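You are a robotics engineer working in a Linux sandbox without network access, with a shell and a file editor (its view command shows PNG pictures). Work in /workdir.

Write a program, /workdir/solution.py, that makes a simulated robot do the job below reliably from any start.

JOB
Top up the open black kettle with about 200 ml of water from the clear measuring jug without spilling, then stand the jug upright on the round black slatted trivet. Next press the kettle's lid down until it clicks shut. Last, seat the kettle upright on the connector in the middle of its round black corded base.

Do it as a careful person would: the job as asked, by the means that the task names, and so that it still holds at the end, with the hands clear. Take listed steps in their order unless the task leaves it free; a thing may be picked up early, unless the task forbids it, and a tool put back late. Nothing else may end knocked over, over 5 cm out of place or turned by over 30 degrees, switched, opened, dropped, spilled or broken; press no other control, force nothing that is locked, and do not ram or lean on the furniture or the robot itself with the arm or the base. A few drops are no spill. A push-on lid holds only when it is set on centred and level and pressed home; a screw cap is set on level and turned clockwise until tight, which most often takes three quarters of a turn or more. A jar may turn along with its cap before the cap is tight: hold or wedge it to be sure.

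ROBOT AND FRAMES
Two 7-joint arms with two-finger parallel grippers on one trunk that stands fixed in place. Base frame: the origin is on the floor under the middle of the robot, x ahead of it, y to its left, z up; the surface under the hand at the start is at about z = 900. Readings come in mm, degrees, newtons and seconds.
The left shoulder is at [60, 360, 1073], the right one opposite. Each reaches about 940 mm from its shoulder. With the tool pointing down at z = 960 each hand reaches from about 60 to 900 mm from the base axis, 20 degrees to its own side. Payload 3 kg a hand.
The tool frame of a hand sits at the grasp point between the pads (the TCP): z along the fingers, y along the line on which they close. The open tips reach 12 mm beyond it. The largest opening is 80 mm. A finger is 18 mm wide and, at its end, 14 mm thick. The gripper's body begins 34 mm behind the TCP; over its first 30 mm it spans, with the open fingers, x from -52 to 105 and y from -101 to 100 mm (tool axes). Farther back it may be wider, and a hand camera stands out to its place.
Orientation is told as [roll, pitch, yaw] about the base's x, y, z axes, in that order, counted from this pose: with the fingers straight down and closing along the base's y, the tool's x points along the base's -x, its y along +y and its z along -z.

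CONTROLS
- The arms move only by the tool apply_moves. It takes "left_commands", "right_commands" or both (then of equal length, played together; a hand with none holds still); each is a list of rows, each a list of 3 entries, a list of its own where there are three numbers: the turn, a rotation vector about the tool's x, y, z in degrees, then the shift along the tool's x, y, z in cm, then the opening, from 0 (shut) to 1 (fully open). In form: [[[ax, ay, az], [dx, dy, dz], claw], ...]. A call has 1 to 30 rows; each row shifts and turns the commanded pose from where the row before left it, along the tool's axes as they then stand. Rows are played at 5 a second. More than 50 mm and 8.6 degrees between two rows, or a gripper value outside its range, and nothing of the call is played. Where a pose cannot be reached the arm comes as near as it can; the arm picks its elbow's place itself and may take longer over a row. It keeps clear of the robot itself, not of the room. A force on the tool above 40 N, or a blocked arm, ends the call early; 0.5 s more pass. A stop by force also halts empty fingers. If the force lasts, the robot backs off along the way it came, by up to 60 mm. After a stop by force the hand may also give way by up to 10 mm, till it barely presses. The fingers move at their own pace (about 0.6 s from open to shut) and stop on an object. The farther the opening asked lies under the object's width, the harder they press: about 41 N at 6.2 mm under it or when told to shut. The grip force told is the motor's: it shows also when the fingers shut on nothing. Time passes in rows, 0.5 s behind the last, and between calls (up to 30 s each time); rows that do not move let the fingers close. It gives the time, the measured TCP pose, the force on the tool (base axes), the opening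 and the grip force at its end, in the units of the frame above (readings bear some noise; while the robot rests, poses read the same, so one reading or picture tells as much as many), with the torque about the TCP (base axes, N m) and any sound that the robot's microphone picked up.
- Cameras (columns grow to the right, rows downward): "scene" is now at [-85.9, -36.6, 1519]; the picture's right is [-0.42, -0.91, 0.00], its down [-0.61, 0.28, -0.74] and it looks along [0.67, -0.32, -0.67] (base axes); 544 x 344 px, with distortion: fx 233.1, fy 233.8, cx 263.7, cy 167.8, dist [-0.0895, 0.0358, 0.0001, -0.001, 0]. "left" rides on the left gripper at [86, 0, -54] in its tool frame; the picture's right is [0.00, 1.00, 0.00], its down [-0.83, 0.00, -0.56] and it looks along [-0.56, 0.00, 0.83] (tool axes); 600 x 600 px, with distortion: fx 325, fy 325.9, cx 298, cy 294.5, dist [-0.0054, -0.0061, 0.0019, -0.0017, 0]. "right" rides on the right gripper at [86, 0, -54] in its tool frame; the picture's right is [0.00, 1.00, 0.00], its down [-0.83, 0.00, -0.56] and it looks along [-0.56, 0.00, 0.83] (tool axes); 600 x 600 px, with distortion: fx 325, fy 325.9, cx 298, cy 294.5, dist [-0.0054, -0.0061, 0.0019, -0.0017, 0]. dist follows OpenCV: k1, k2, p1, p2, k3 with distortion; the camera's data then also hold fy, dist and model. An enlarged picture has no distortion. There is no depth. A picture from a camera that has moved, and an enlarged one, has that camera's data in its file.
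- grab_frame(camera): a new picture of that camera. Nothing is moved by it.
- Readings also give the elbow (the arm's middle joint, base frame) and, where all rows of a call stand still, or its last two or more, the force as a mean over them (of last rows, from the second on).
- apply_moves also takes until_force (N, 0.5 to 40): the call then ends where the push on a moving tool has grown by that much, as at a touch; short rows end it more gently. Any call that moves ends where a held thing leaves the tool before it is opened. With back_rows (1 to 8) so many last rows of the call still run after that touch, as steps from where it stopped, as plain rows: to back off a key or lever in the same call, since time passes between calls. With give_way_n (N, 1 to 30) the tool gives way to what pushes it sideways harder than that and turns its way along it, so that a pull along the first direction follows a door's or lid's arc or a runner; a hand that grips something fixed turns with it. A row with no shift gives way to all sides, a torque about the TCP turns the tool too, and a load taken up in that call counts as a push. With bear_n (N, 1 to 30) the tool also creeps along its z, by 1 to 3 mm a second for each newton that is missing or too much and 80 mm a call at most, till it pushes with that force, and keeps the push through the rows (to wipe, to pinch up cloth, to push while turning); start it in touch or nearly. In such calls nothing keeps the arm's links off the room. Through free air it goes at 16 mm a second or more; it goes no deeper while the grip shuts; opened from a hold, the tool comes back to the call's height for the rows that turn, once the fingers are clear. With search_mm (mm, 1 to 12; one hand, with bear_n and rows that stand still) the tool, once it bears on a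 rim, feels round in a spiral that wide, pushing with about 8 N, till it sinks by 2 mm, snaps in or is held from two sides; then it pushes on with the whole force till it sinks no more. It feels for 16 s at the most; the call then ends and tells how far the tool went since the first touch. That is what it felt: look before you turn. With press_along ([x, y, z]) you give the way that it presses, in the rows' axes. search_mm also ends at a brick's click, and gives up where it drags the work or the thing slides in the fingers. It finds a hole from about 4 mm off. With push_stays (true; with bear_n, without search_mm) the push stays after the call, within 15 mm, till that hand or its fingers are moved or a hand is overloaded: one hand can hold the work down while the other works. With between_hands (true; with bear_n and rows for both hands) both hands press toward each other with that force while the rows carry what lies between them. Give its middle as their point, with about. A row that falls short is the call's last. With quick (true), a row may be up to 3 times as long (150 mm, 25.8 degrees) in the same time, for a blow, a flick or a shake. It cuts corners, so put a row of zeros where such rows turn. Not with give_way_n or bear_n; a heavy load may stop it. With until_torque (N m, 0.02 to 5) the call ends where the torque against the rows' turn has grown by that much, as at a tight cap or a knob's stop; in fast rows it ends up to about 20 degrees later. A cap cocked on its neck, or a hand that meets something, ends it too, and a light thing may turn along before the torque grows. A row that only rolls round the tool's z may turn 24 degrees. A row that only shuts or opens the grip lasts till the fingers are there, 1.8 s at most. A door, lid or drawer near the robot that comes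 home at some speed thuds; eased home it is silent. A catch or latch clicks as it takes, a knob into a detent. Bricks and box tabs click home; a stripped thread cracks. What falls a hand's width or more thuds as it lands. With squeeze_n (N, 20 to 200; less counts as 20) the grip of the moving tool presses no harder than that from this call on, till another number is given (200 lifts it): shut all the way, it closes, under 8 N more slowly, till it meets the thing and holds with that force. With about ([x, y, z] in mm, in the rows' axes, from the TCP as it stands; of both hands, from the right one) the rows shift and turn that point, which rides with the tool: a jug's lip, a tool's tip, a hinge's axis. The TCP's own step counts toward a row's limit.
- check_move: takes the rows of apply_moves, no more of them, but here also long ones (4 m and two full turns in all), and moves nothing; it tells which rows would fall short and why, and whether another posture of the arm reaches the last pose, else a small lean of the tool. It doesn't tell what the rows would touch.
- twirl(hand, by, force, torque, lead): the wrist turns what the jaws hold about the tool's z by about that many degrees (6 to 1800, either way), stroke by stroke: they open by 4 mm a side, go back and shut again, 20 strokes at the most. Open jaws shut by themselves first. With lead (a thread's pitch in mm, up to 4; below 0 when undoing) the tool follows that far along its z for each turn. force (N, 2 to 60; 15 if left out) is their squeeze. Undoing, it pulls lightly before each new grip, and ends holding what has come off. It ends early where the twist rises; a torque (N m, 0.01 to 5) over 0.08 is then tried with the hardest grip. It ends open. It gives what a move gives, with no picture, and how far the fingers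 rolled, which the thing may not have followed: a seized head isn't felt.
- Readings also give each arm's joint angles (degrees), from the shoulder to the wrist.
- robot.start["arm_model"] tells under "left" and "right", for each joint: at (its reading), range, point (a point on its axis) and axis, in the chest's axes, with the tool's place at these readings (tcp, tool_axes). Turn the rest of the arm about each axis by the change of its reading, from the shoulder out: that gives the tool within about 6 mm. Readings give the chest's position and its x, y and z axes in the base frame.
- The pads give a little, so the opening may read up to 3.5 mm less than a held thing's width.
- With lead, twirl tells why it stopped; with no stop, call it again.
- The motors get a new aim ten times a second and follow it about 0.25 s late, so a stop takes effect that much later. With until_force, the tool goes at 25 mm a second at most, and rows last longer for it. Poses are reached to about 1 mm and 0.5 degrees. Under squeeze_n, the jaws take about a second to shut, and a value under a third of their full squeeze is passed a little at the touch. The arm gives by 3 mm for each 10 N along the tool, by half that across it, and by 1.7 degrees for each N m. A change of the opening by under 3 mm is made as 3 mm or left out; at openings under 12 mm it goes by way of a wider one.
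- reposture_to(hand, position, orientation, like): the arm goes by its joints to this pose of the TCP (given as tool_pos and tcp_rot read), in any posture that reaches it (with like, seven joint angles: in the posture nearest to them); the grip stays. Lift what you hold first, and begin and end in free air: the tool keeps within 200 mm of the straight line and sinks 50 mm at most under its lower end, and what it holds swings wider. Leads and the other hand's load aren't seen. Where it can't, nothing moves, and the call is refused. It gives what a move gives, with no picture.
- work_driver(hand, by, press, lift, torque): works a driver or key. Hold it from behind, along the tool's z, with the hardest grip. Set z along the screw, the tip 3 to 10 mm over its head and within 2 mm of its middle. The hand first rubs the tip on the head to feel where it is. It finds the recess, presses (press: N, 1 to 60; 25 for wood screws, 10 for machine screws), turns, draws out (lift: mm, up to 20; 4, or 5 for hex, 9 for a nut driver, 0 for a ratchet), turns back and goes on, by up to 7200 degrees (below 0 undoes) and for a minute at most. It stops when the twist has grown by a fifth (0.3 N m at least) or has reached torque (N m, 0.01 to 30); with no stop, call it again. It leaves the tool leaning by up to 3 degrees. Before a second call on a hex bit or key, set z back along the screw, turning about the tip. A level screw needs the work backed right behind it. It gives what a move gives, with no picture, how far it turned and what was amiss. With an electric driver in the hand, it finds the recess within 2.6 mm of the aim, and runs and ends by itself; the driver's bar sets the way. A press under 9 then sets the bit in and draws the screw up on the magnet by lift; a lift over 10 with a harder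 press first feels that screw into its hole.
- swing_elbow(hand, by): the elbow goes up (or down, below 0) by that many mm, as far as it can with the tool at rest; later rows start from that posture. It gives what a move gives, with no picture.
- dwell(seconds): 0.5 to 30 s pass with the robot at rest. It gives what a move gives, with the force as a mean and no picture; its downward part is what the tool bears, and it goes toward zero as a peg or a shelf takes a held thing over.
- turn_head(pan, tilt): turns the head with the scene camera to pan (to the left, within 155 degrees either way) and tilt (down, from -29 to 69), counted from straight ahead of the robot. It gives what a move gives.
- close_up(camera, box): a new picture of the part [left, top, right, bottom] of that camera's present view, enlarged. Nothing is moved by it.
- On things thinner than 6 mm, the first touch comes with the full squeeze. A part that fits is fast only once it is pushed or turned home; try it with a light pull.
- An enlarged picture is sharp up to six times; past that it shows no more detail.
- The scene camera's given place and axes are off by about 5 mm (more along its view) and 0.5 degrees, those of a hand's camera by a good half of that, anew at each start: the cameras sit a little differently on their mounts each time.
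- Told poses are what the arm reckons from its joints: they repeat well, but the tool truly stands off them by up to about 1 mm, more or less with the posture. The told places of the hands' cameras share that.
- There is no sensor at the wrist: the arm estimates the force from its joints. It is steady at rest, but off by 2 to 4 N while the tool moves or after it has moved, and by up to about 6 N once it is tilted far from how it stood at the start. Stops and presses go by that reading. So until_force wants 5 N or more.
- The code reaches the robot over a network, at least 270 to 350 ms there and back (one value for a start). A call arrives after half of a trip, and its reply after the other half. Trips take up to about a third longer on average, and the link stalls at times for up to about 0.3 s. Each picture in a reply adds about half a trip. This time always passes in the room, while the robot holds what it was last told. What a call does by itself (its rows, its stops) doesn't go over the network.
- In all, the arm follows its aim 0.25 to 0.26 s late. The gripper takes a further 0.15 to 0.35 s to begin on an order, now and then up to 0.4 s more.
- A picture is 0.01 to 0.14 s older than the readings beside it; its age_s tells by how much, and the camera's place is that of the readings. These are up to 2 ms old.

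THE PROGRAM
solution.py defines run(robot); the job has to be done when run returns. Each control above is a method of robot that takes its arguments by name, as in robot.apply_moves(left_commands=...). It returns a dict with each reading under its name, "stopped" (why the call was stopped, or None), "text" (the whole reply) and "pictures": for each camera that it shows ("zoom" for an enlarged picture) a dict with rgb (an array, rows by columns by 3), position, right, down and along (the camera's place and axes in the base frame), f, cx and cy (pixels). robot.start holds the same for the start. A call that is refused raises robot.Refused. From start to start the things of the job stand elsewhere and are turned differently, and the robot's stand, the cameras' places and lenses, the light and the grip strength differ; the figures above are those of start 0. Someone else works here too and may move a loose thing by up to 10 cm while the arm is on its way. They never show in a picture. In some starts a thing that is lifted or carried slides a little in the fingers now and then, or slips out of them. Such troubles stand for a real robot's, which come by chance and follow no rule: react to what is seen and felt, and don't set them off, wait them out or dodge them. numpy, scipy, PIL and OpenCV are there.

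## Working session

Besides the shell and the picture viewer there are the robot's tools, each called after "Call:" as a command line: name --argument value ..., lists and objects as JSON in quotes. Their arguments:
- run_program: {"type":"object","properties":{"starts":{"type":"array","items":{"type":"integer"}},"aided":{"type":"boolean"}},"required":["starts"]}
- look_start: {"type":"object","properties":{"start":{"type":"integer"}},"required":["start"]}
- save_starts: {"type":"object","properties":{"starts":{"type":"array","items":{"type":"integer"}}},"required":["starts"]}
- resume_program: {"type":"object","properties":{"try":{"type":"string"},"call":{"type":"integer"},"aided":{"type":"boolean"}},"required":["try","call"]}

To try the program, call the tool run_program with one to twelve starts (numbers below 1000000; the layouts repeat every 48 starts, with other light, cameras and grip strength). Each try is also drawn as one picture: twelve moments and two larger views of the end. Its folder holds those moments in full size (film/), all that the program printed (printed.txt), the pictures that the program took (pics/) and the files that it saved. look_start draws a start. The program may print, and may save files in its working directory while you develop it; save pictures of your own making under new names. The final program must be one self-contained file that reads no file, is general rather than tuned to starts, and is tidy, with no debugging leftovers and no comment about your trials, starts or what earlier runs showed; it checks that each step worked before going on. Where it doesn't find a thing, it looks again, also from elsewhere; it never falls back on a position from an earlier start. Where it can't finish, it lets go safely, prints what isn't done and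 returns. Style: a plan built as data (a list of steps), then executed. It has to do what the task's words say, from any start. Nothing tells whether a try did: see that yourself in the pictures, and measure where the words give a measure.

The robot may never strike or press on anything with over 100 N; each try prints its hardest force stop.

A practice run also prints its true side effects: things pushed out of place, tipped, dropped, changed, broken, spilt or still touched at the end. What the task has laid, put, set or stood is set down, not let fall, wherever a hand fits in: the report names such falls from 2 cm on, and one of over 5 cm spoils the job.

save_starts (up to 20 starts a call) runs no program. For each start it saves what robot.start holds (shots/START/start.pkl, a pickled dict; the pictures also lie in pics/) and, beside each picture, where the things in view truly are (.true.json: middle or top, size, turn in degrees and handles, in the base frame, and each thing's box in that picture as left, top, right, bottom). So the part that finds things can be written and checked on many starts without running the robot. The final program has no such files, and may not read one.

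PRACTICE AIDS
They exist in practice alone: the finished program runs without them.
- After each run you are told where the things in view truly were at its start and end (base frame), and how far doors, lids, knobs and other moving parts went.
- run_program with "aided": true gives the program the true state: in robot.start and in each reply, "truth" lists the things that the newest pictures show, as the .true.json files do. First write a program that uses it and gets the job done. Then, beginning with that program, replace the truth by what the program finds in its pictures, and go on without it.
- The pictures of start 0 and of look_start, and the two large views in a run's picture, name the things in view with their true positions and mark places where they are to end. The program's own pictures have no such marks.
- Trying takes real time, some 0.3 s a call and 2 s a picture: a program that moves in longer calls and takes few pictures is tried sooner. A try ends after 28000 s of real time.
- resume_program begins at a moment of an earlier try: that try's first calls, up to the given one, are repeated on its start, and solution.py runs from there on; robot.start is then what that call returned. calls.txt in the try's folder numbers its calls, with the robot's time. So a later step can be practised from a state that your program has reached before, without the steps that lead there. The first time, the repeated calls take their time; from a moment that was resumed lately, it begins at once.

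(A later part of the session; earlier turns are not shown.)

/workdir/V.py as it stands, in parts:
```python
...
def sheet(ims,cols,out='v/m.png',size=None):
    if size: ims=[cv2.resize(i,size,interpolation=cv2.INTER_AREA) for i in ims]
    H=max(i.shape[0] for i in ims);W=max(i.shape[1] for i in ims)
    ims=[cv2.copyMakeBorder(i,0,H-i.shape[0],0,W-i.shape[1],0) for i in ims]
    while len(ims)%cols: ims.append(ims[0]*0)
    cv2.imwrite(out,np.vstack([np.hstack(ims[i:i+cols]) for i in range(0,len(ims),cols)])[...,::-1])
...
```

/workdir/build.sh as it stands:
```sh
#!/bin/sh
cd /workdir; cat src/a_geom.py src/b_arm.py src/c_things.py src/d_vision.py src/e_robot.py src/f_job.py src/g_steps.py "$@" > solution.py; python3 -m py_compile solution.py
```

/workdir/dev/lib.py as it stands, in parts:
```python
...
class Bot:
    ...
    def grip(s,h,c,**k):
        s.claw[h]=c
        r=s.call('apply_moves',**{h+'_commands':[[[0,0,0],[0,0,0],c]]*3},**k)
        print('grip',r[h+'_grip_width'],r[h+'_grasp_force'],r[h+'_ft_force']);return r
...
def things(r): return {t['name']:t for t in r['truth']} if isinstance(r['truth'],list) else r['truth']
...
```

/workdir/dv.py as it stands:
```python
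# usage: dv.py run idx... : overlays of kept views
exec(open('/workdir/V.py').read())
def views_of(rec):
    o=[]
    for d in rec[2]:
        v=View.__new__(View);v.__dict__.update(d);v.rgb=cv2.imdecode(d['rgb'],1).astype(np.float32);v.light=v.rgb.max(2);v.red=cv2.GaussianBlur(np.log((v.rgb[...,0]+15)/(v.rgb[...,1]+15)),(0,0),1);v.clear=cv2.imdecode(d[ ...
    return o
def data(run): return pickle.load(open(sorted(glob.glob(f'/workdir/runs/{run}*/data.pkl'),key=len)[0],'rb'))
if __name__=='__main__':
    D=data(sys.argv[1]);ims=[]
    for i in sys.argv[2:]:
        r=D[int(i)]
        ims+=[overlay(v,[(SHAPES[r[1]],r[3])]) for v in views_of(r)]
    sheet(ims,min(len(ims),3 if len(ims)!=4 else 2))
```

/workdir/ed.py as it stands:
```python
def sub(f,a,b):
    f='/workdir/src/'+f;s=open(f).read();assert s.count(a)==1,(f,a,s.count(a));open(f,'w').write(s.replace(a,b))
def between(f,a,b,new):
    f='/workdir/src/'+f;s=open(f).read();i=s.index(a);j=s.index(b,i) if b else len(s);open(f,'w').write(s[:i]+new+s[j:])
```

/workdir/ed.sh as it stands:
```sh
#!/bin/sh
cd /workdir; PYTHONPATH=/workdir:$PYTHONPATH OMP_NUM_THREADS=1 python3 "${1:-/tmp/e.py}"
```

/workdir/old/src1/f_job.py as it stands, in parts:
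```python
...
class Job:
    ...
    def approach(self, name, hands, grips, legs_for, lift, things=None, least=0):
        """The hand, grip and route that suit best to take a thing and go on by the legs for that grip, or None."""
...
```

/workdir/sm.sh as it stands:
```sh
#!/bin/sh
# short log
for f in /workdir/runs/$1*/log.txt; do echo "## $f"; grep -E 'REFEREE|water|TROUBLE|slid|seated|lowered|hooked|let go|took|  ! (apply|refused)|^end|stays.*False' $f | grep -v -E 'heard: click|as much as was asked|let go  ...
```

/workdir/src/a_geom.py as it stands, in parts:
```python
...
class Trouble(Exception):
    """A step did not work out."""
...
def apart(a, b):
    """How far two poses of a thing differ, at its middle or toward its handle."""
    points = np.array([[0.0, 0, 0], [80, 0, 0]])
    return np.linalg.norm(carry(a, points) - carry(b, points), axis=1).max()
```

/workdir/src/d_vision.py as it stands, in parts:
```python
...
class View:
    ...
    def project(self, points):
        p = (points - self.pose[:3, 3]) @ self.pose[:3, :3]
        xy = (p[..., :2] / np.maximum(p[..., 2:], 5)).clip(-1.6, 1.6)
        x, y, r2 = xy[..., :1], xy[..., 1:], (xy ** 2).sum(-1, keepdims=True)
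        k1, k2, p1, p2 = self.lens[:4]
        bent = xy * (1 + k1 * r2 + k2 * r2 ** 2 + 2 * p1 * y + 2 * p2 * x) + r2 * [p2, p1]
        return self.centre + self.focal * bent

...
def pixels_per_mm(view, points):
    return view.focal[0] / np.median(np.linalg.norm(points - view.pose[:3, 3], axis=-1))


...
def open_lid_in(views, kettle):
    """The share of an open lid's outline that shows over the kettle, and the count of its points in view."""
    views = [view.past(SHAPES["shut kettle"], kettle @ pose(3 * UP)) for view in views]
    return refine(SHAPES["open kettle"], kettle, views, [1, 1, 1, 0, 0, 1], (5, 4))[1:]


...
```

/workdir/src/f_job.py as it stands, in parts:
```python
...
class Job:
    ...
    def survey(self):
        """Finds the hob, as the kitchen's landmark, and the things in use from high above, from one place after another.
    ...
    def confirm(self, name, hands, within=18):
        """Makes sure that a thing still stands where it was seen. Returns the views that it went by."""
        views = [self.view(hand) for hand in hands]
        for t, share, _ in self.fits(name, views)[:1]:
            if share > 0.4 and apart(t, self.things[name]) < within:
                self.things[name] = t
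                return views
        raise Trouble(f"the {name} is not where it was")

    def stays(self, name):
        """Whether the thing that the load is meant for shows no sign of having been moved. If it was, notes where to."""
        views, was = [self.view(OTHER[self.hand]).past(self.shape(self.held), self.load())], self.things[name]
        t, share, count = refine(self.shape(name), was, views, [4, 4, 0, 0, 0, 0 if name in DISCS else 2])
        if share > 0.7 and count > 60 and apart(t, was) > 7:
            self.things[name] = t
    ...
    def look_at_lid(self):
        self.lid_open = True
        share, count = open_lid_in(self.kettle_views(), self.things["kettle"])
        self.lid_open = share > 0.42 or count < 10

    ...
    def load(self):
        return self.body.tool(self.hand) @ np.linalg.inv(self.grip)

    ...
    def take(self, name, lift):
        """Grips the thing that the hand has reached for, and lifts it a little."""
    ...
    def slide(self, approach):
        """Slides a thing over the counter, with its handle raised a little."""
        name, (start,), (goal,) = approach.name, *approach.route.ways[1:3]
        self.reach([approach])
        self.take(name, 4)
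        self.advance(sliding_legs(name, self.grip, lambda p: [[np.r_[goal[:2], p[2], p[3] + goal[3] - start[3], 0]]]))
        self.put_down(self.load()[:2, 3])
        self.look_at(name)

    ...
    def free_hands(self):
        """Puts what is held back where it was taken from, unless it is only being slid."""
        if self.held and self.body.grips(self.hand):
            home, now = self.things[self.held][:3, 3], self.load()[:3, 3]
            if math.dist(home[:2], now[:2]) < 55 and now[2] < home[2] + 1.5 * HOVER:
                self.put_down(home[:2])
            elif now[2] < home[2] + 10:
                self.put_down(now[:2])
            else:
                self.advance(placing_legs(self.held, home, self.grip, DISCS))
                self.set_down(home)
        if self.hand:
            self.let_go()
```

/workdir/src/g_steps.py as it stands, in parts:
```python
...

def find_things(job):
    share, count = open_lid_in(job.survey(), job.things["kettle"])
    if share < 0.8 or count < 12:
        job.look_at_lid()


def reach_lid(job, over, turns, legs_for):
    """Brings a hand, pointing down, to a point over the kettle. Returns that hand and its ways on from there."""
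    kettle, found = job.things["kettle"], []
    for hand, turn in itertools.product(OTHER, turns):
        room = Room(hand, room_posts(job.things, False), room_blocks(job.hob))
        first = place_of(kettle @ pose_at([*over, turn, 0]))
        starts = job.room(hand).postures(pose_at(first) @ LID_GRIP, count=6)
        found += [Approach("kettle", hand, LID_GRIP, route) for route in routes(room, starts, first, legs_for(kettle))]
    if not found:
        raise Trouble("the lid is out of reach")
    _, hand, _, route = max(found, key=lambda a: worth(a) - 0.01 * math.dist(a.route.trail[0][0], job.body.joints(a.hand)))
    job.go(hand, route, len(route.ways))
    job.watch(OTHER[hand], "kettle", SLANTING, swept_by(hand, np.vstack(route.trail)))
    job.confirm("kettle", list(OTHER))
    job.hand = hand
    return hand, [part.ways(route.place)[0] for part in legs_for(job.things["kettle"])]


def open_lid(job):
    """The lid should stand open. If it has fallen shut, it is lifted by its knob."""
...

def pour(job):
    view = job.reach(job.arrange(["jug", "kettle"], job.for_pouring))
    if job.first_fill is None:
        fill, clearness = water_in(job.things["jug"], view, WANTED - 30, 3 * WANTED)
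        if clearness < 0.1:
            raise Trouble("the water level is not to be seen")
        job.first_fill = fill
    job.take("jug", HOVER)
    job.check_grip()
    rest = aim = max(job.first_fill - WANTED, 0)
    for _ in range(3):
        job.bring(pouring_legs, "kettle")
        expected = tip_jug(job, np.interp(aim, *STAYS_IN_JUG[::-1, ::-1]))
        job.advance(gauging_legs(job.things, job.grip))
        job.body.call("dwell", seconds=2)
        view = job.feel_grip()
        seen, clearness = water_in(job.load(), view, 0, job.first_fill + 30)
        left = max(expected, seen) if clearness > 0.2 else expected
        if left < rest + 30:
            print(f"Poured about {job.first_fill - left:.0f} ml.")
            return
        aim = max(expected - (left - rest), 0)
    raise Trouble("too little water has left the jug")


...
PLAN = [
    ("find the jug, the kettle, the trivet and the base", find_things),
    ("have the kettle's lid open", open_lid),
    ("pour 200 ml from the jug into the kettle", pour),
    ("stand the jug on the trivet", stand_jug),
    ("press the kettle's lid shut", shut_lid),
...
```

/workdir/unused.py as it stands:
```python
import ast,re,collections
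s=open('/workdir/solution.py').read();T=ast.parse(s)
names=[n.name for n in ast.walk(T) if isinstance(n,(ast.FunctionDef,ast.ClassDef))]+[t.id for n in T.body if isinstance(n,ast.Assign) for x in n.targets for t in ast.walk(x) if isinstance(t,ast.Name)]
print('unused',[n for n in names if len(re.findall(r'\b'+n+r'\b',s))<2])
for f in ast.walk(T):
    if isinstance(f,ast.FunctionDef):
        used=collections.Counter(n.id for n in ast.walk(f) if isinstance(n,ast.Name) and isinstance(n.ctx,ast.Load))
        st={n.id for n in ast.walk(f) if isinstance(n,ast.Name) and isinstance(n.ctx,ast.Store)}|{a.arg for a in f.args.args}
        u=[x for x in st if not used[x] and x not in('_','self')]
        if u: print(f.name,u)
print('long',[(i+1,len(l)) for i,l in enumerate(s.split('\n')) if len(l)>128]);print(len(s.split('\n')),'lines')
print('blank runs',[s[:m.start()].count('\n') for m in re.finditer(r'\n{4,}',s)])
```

View /workdir/v/m.png

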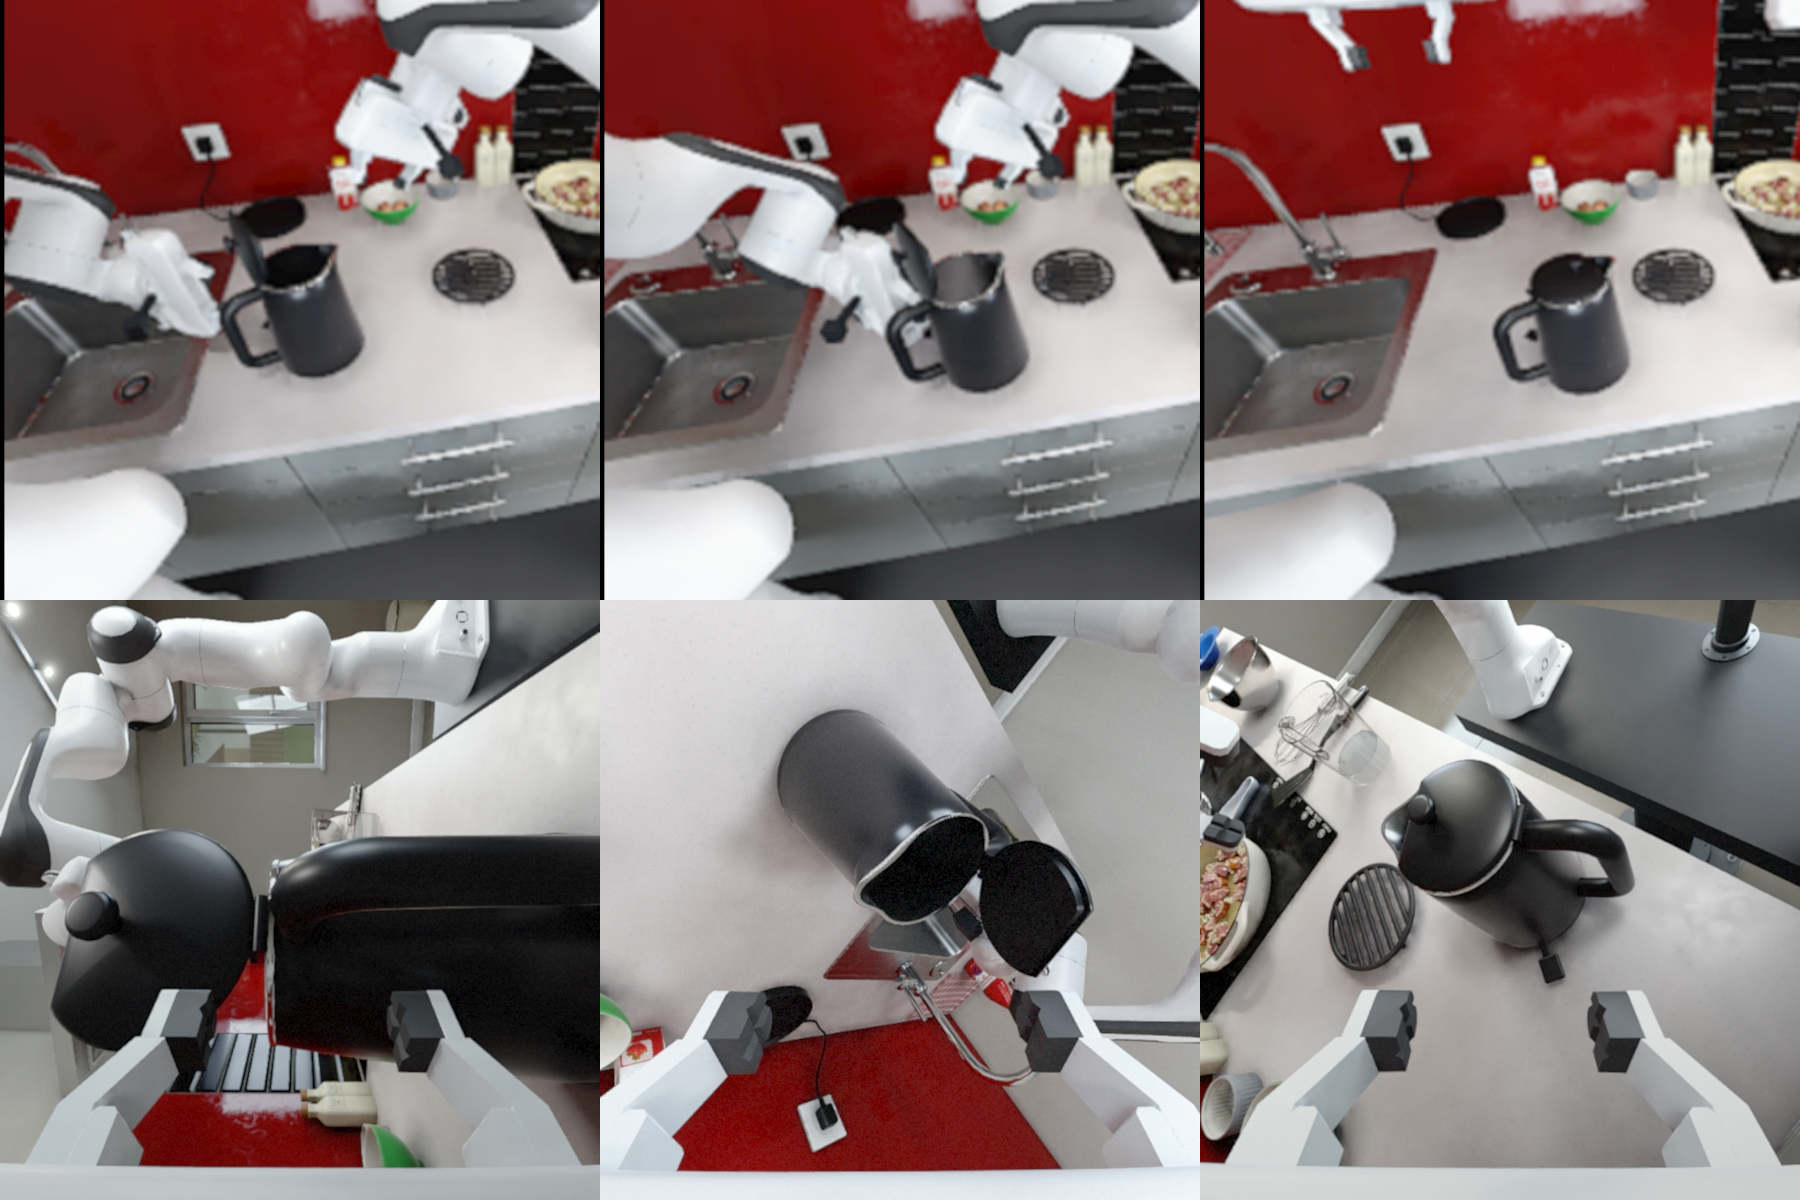

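```bash
cd /workdir; cat > /tmp/t4.py <<'E'
import sys;sys.argv=['x']
exec(open('/workdir/dv.py').read().split("if __name__")[0])
import re
for run in sorted(glob.glob('/workdir/runs/04[78]_*')+glob.glob('/workdir/runs/039_*')+glob.glob('/workdir/runs/03[03]_*')):
  if not run[-1].isdigit(): continue
  try: D=pickle.load(open(run+'/data.pkl','rb'))
  except Exception: continue
  o=[]
  for i,r in enumerate(D):
    if r[0]=='stays' and r[1]=='open kettle':
      V=views_of(r);s,c=open_lid_in(V,r[3]);o.append('%.2f/%d'%(s,c))
  print(run[-12:],*o)
E
python3 /tmp/t4.py; grep -h "slid ('kettle'" runs/0[34]*/log.txt | sed 's/.ease.*) to/to/' | grep '81.0' | cut -c1-220
```

```text
030_start110 0.89/107 0.95/110
030_start111 0.84/97 0.88/97
030_start112 0.68/100 0.66/100
030_start114 0.95/58 0.94/96
030_start117 0.81/97 0.76/100
030_start118 0.57/80 0.59/80
030_start119 0.66/111 0.54/111
030_start121 0.65/115 0.65/116
030_start123 0.69/112 0.68/117
030_start124 0.95/60 0.97/98
030_start126 0.70/86 0.76/83
030_start127 0.64/95 0.64/95
033_start128 0.80/55 0.75/55 0.68/59
033_start131 0.61/85 0.86/88
033_start132 0.98/88 0.97/90
033_start134 0.95/93 0.95/88
033_start137 0.78/99 0.78/116
033_start138 0.58/88 0.60/85
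033_start139 0.94/89 0.91/92
033_start141 0.90/79 0.86/107
033_start142 0.87/84 0.79/106
033_start143 0.83/101 0.83/102
033_start165 0.79/104 0.84/105
033_start169 0.66/113 0.66/113
039_start144 0.83/101 0.85/107 0.89/92 0.84/107
039_start146 1.00/35 0.94/94
039_start147 0.83/59 0.79/76
039_start148 0.66/99 0.65/99
039_start149 1.00/81 0.99/91
039_start151 0.60/116 0.61/117
039_start152 0.51/99 0.65/98
039_start153 1.00/92 0.99/83 0.99/100
039_start170 0.98/102 0.96/112
039_start176 0.78/64 0.73/91 0.49/59 0.61/70
039_start177
039_start180 0.67/114 0.64/114
047_start198 0.57/76 0.61/77
047_start202 1.00/51 0.98/100
047_start203 0.99/101 1.00/108
047_start204 0.86/81 0.80/81
047_start206 0.59/88 0.55/89
047_start209 0.50/107 0.58/110
047_start216 0.65/91 0.72/89
047_start225 0.96/24 0.46/56
047_start226 1.00/71 1.00/70
047_start229 1.00/62 0.88/82
048_start255 0.12/93 0.11/93
048_start256 0.67/100 0.67/100
048_start258 0.85/46 0.81/78
048_start260 0.83/95 0.84/98
048_start261 0.93/83 0.90/106
048_start262 0.74/114 0.77/115
048_start263 0.71/117 0.56/108
048_start265 0.70/110 0.67/110
048_start267 0.73/92 0.65/93
048_start268 0.98/58 0.94/94
048_start270 0.82/97 0.78/95
048_start271 0.60/88 0.65/93
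  slid ('kettle', 'left', [81.0, 0.0, 179.0], [-0.6, 0.8, 0.0], to [400.   50.  900.  101.8   0. ] is [401.   44.1 900.  101.2   0. ]
  slid ('kettle', 'left', [81.0, 0.0, 179.0], [-0.6, -0.8, -0.0], to [421.1  81.1 900.   39.7   0. ] is [418.7  82.1 900.   39.1   0. ]
  slid ('kettle', 'left', [81.0, 0.0, 179.0], [-0.6, -0.8, -0.0], to [460.   50.  900.   60.8   0. ] is [452.5  40.8 900.   58.9   0. ]
  slid ('kettle', 'left', [81.0, 0.0, 179.0], [-0.6, 0.8, 0.0], to [400.   50.  900.  101.4   0. ] is [421.6  47.4 900.  117.8   0. ]
```

```bash
cd /workdir; cut -c1-100 runs/048_start265/log.txt | sed -n '/seat the kettle/,$p' | grep -B1 '#' | grep -v '^--' | paste - - | cut -c1-140; ls runs/048_start265/pics/*.png | tail -22 | xargs -n1 basename | tr '\n' ' '
```

```text
  search base [889.5 321.4 900.3   0.6] 0.87 134 | [915.3 354.9 899.9   2.9] 0.49 126 err 	     #20 call 67
  search shut kettle [425.2  19.7 151.8] 0.77 455 | [425.   19.8 163.2] 0.50 479 err 	     #21 call 79
  in_hand kettle [430.1  18.3 942.6 151.9  -1.7] roll 0.2 0.88 moved [ 0.  -1.1  0.   0.3  0.7 -0.1]	     #22 call 84
   still base 0.98 63 by 2.4	     #23 call 86
   still base 0.93 41 by 4.1	     #24 call 89
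  in_hand kettle [886.9 319.1 956.2 162.9   0.3] roll 0.1 0.78 moved [ 1.3 -0.4 -0.   0.   0.6 -0.8]	     #25 call 91
  in_hand kettle [891.3 322.9 944.  161.8  -0.5] roll -1.6 0.72 moved [ 2.1 -0.3 -0.1 -1.3  1.2 -2.3	     #26 call 94
  search shut kettle [901.4 325.8 165.2] 0.90 350 | [889.9 329.6  39.2] 0.64 302 err 	     #27 call 104
  search shut kettle [887.2 328.6  31.3] 0.64 257 | [898.7 322.5 163.6] 0.58 463 err 	     #28 call 118
  search shut kettle [900.8 326.4 164.7] 0.70 311 | [896.8 332.   71.5] 0.61 400 err 	     #29 call 130
  in_hand kettle [908.4 325.4 972.4 163.6  -9.3] roll -0.5 0.65 moved [ 3.1 -0.7 -0.   0.   1.4 -0.8	     #30 call 135
   still base 0.86 43 by 1.2	     #31 call 137
   still base 0.90 42 by 1.1	     #32 call 139
  in_hand kettle [901.  335.2 957.6 163.6  -0.4] roll -0.1 0.77 moved [ 3.8 -0.5 -0.  -0.2  1.5 -0.9	     #33 call 141
  in_hand kettle [900.5 335.2 942.3 163.6  -0.2] roll -0.4 0.74 moved [ 4.1  0.  -0.  -0.3  1.7 -0.9	     #34 call 144
  search shut kettle [909.  340.5 165.9] 0.84 429 | [910.2 348.5 170. ] 0.69 422 err 	     #35 call 153
116_left.png 117_right.png 119_left.png 120_right.png 131_right.png 132_left.png 140_right.png 141_left.png 146_right.png 148_left.png 160_left.png 161_right.png 166_left.png 167_right.png 169_right.png 171_right.png 172_left.png 173_right.png 176_left.png 177_right.png 186_right.png 187_left.png 
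```

```bash
cd /workdir; python3 dv.py 048_start265 26 27 35
```

```text
(no output)
```

View /workdir/v/m.png

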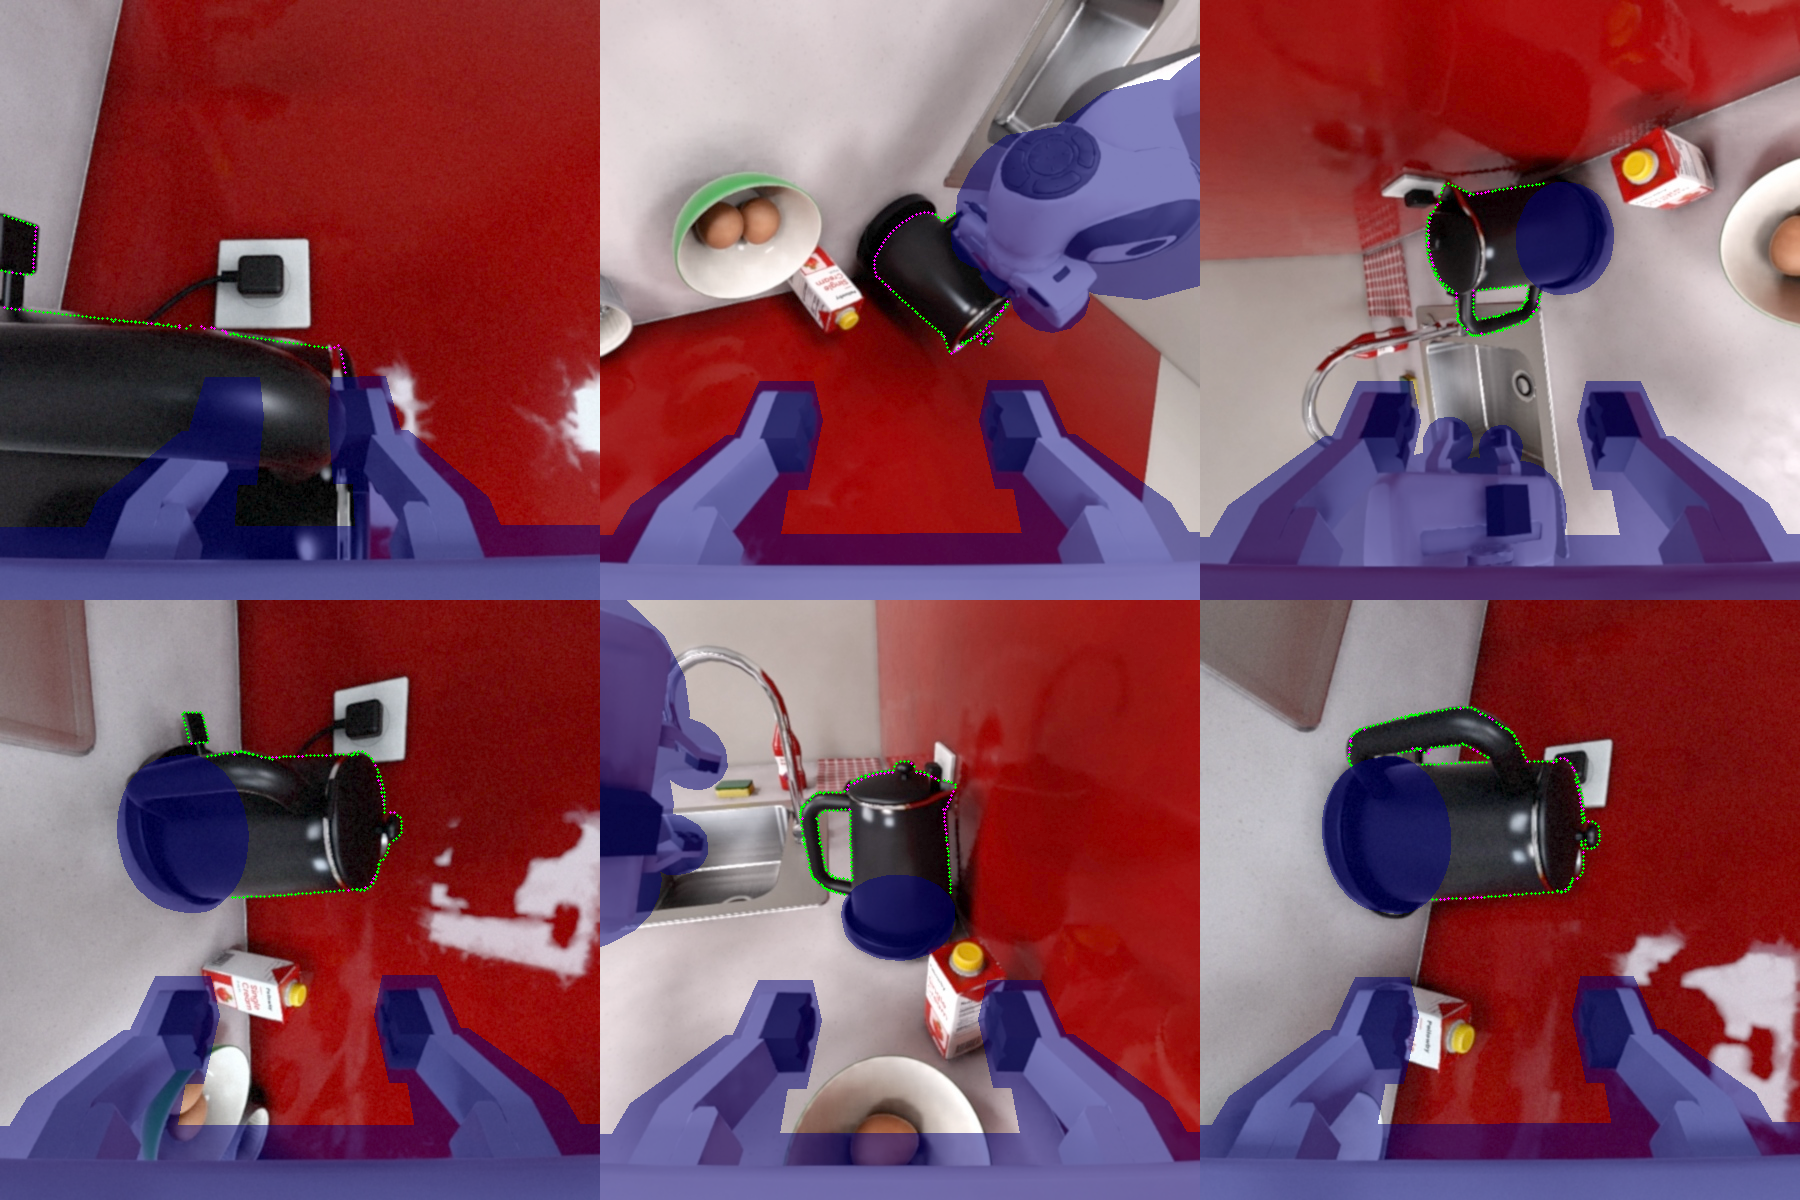

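```bash
cd /workdir; grep -H seated runs/048_*/log.txt | cut -c1-150; grep -H seated runs/0*start121/log.txt runs/0*start169/log.txt | cut -c1-150; cat > /tmp/t5.py <<'E'
import sys;sys.argv=['x']
exec(open('/workdir/dv.py').read().split("if __name__")[0])
D=data('048_start265');ims=[]
for i,k in((20,0),(24,0),(25,1),(27,0),(27,1),(32,0),(35,0),(35,1)):
    v=views_of(D[i])[k];c=v.project(np.array([[895,328,925.]]))[0].astype(int);h=int(150*pixels_per_mm(v,np.array([[895,328,925.]])))
    im=cv2.getRectSubPix(v.rgb.astype(np.uint8),(2*h,2*h),tuple(map(float,c)))
    ims.append((255*(cv2.resize(im,(450,450),interpolation=cv2.INTER_CUBIC)/255)**.45).astype(np.uint8))
sheet(ims,4)
E
python3 /tmp/t5.py
```

```text
runs/048_start255/log.txt:  seated [-0.8 -2.8  1.7] lean 0.2 kettle [ 945.   325.4  918.5 -141.4   -0.2] base [945.9 328.2 900.3] true None None
runs/048_start256/log.txt:  seated [3.4 4.2 1.2] lean 0.4 kettle [ 963.5  297.7  918.1 -150.5   -0.3] base [960.1 293.6 900.4] true None None
runs/048_start258/log.txt:  seated [ 3.5 -0.1  2.7] lean 0.4 kettle [ 863.7  316.   919.2 -144.5   -0.3] base [860.2 316.1 900. ] true None None
runs/048_start260/log.txt:  seated [4.3 1.  2.2] lean 2.7 kettle [ 781.3  331.9  921.2 -142.9   -2.6] base [777.  330.9 902.5] true None None
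runs/048_start261/log.txt:  seated [2.5 2.4 3.4] lean 2.8 kettle [ 848.4  356.7  923.1 -154.3   -2.7] base [845.9 354.2 903.2] true None None
runs/048_start262/log.txt:  seated [-2.9  1.4  2.5] lean 0.3 kettle [ 763.8  130.1  919.  -156.5   -0.2] base [766.7 128.7 900. ] true None None
runs/048_start263/log.txt:  seated [4.  1.  1.3] lean 0.8 kettle [ 909.8  221.6  917.8 -164.2   -0.7] base [905.8 220.6 900. ] true None None
runs/048_start265/log.txt:  seated [ 3.8 -7.4  9.3] lean 5.9 kettle [902.3 326.5 926.2 164.9  -5.9] base [898.5 333.9 900.4] true None None
runs/048_start265/log.txt:  seated [  2.5 -10.   10.4] lean 6.5 kettle [903.  324.4 927.3 164.9  -6.5] base [900.5 334.4 900.4] true None None
runs/048_start265/log.txt:  seated [7.1 4.4 3.8] lean 3.1 kettle [909.  341.1 920.7 166.   -3.1] base [901.9 336.7 900.4] true None None
runs/048_start267/log.txt:  seated [ 1.9 -1.4  1.6] lean 4.8 kettle [930.9 391.6 925.3 165.8  -3.4] base [929.  393.1 907.2] true None None
runs/048_start268/log.txt:  seated [-0.3 -6.   2.1] lean 3.3 kettle [ 829.8  354.3  922.6 -172.3    1.9] base [830.1 360.3 904.1] true None None
runs/048_start270/log.txt:  seated [ 1.4 -1.3  2.4] lean 0.6 kettle [ 751.6  283.9  918.9 -154.2   -0.6] base [750.2 285.2 900. ] true None None
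runs/048_start271/log.txt:  seated [-2.7  1.4  1.5] lean 0.1 kettle [ 907.2  242.8  918.  -151.6   -0. ] base [909.9 241.4 900. ] true None None
runs/033_start169/log.txt:  seated [894.8 325.8 920.1 172.9  -2.8] lean 2.9 0.75 334 base [891.4 323.1] true None None
```

View /workdir/v/m.png

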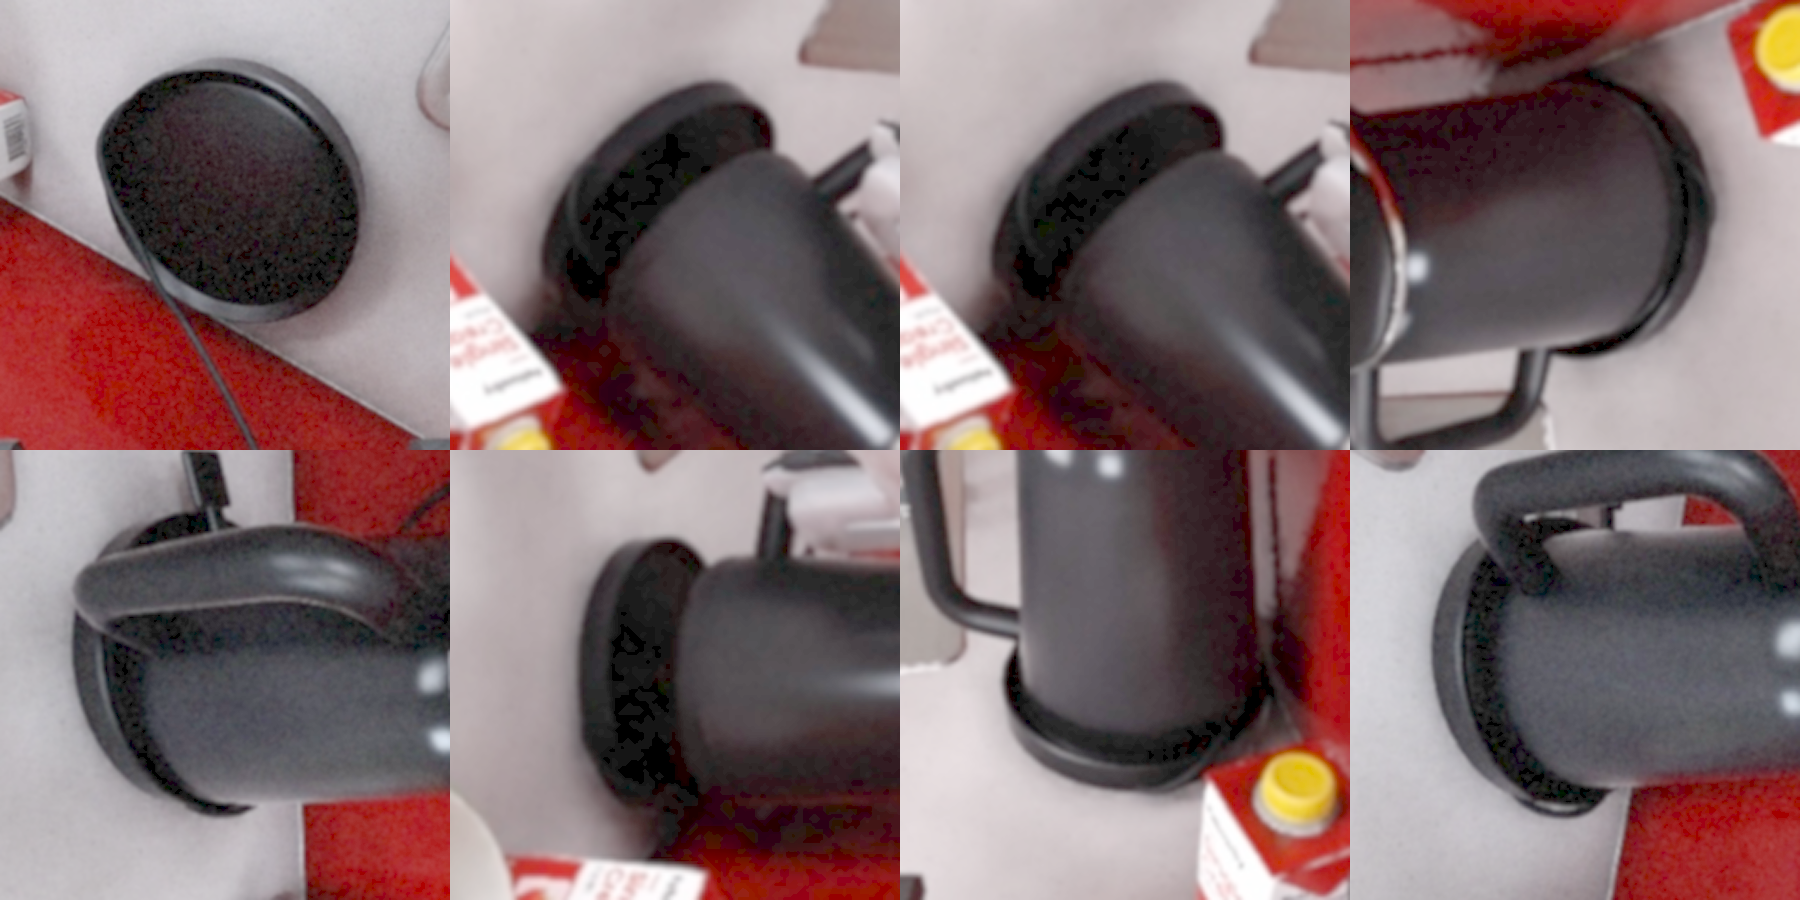

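```bash
cd /workdir; cat > /tmp/e.py <<'E'
from ed import *
between('g_steps.py','def find_things(job):','def reach_lid','''def find_things(job):
    views = job.survey()
    if job.lid_open:
        share, count = open_lid_in(views, job.things["kettle"])
        if share < 0.8 or count < 12:
            job.look_at_lid()


''')
sub('g_steps.py','''                job.survey()
''','''                find_things(job)
''')
sub('g_steps.py','''def pour(job):
''','''def pour(job):
    open_lid(job)
''')
sub('g_steps.py','''    ("have the kettle's lid open", open_lid),
''','')
sub('f_job.py','''            raise Trouble(f"the {name} is not where it was")
        return apart(was, self.things[name]) < 7
''','''            raise Trouble(f"the {name} is not where it was")
        if name == "kettle":
            share, count = open_lid_in(views, self.things[name])
            if share < 0.28 and count > 20:
                raise Trouble("the lid is not seen standing open")
        return apart(was, self.things[name]) < 7
''')
sub('f_job.py','''        """Slides a thing over the counter, with its handle raised a little."""
''','''        """Slides a thing over the counter with its handle raised a little, or carries it low where a drag would swivel it."""
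''')
sub('f_job.py','''        self.take(name, 4)
''','''        self.take(name, 14 if abs(approach.grip[2, 1]) > 0.9 else 4)
''')
sub('f_job.py','''home[2] + 10:''','''home[2] + 20:''')
E
./ed.sh; ./build.sh; python3 unused.py; ./build.sh src/z_debug.py; ./sm.sh 048 | grep -E '##|TROUBLE|slid|  !' | cut -c1-200; ./lg.sh 048_start256 | sed -n 8,30p
```

```text
unused ['run']
long []
1574 lines
blank runs []
## /workdir/runs/048_start255/log.txt
   ! refused reposture_to posture_to was refused: it found no way there; nothing moved left [  6.1 -11.8  18.5  73.7  10.8 128.1  30. ] -> [-22.2 -11.
   ! refused reposture_to posture_to was refused: it found no way there; nothing moved left [  6.2 -11.7  18.5  73.6  10.8 128.1  30. ] -> [-22.2 -11.
  slid ('kettle', 'left', [81.0, 0.0, 179.0], [-0.6, 0.8, 0.0], 'ease 11.0 cost 0.2', [441.0, 93.0, 900.0, 101.0, 0.0]) to [400.   50.  900.  101.4   
## /workdir/runs/048_start256/log.txt
TROUBLE the jug has slid in the fingers call 11
## /workdir/runs/048_start258/log.txt
  slid ('kettle', 'left', [115.0, 0.0, 168.0], [-0.7, 0.0, -0.7], 'ease 13.4 cost 0.7', [393.0, 58.0, 942.0, 95.0, 0.0]) to [396.4  15.7 900.   94.9  
## /workdir/runs/048_start260/log.txt
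  slid ('kettle', 'left', [115.0, 0.0, 168.0], [-0.7, 0.0, -0.7], 'ease 7.5 cost 2.3', [402.0, 92.0, 942.0, 87.0, 0.0]) to [400.   50.  900.   87.5   
## /workdir/runs/048_start261/log.txt
  slid ('kettle', 'left', [110.0, 0.0, 173.0], [-0.4, 0.0, -0.9], 'ease 5.6 cost 0.8', [396.0, 108.0, 954.0, 100.0, 0.0]) to [400.4  82.7 900.   99.7 
## /workdir/runs/048_start262/log.txt
  slid ('kettle', 'left', [95.0, 0.0, 179.0], [0.0, 0.0, -1.0], 'ease 20.0 cost 0.5', [400.0, 50.0, 960.0, 108.0, 0.0]) to [400.   50.  900.  107.6   
## /workdir/runs/048_start263/log.txt
  slid ('kettle', 'right', [95.0, 0.0, 179.0], [0.0, 0.0, -1.0], 'ease 20.0 cost 1.0', [400.0, 50.0, 960.0, 99.0, 0.0]) to [400.   50.  900.   99.1   
## /workdir/runs/048_start265/log.txt
TROUBLE the kettle stands off the middle of its base call 104
## /workdir/runs/048_start267/log.txt
  slid ('jug', 'right', [78.0, 0.0, 129.0], [0.0, 0.0, -1.0], 'ease 20.0 cost 0.8', [384.0, -280.0, 960.0, 54.0, 0.0]) to [ 384.1 -280.   900.    54.4
## /workdir/runs/048_start268/log.txt
## /workdir/runs/048_start270/log.txt
  slid ('kettle', 'left', [95.0, 0.0, 179.0], [0.0, 0.0, -1.0], 'ease 20.0 cost 0.6', [400.0, 50.0, 960.0, 98.0, 0.0]) to [400.   50.  900.   98.2   0
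## /workdir/runs/048_start271/log.txt
== have the kettle's lid open t 3.0 call 4
== pour 200 ml from the jug into the kettle t 3.0 call 4
  arranged ['jug', 'kettle'] 6.2s ('jug', 'right', [77.0, 0.0, 129.0], [-0.6, 0.0, -0.8], 'ease 8.1 cost 2.0', [613.0, -286.0, 952.0, -80.0, 0.0])
  search jug [ 387.8 -372.4  -71.6] 0.79 181 | [ 486.4 -306.5    4.4] 0.43 77 err 
  confirmed jug [ 387.8 -372.5  900.   -70.6   -0. ] true None
  water 285 0.27 in 170..600
  took jug 21.8 31.0 F [0.3, -0.2, -4.0]
  in_hand jug [ 400.  -407.9  911.6  -70.7   13.4] roll -0.3 0.77 moved [  5.8  -0.  -13.3  -0.  -13.1   0. ] true None
TROUBLE the jug has slid in the fingers call 11
  let go [ 388.7 -372.4  902.4  -70.6   -0.4] F [1.4, -4.0, 3.3] call 12
  search open kettle [368.9 -75.5  75.5] 0.93 340 | [368.8 -75.8  54.8] 0.56 377 err 
  search jug [ 390.1 -375.9  -73.5] 1.00 69 | [ 322.4 -478.    51.1] 0.21 76 err 
  search trivet [ 604.1 -237.5    0. ] 0.94 134 | [ 633.9 -193.2    0. ] 0.31 125 err 
  search base [962.1 289.4 900.    0. ] 0.95 80 | [962.1 289.3 900.    0. ] 0.95 80 err 
== pour 200 ml from the jug into the kettle t 54.5 call 18
  arranged ['jug', 'kettle'] 5.0s ('jug', 'right', [77.0, 0.0, 129.0], [-0.6, 0.0, -0.8], 'ease 8.1 cost 2.0', [613.0, -286.0, 952.0, -80.0, 0.0])
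  search jug [ 390.1 -373.7  -69.6] 0.85 181 | [ 487.7 -307.7    2.6] 0.49 74 err 
  confirmed jug [ 390.2 -373.8  900.   -77.8   -0. ] true None
  took jug 21.9 31.1 F [1.0, -0.2, -3.9]
  in_hand jug [ 397.3 -405.5  927.4  -77.8   12.8] roll 0.1 0.84 moved [  2.   -0.    1.5  -0.  -12.6  -0. ] true None
  watch left kettle [ 488.   52. 1212.] 14.0s
   still open kettle 0.72 251 by 0.5
  stays kettle True [368.8 -75.4  75.5] true None
```

```bash
cd /workdir; cat > src/x8.py <<'E'


PLAN[0]=(PLAN[0][0],lambda job: job.survey())
E
./build.sh src/x8.py src/z_debug.py; mkdir -p old/src8; cp src/*.py old/src8/
```

```text
(no output)
```

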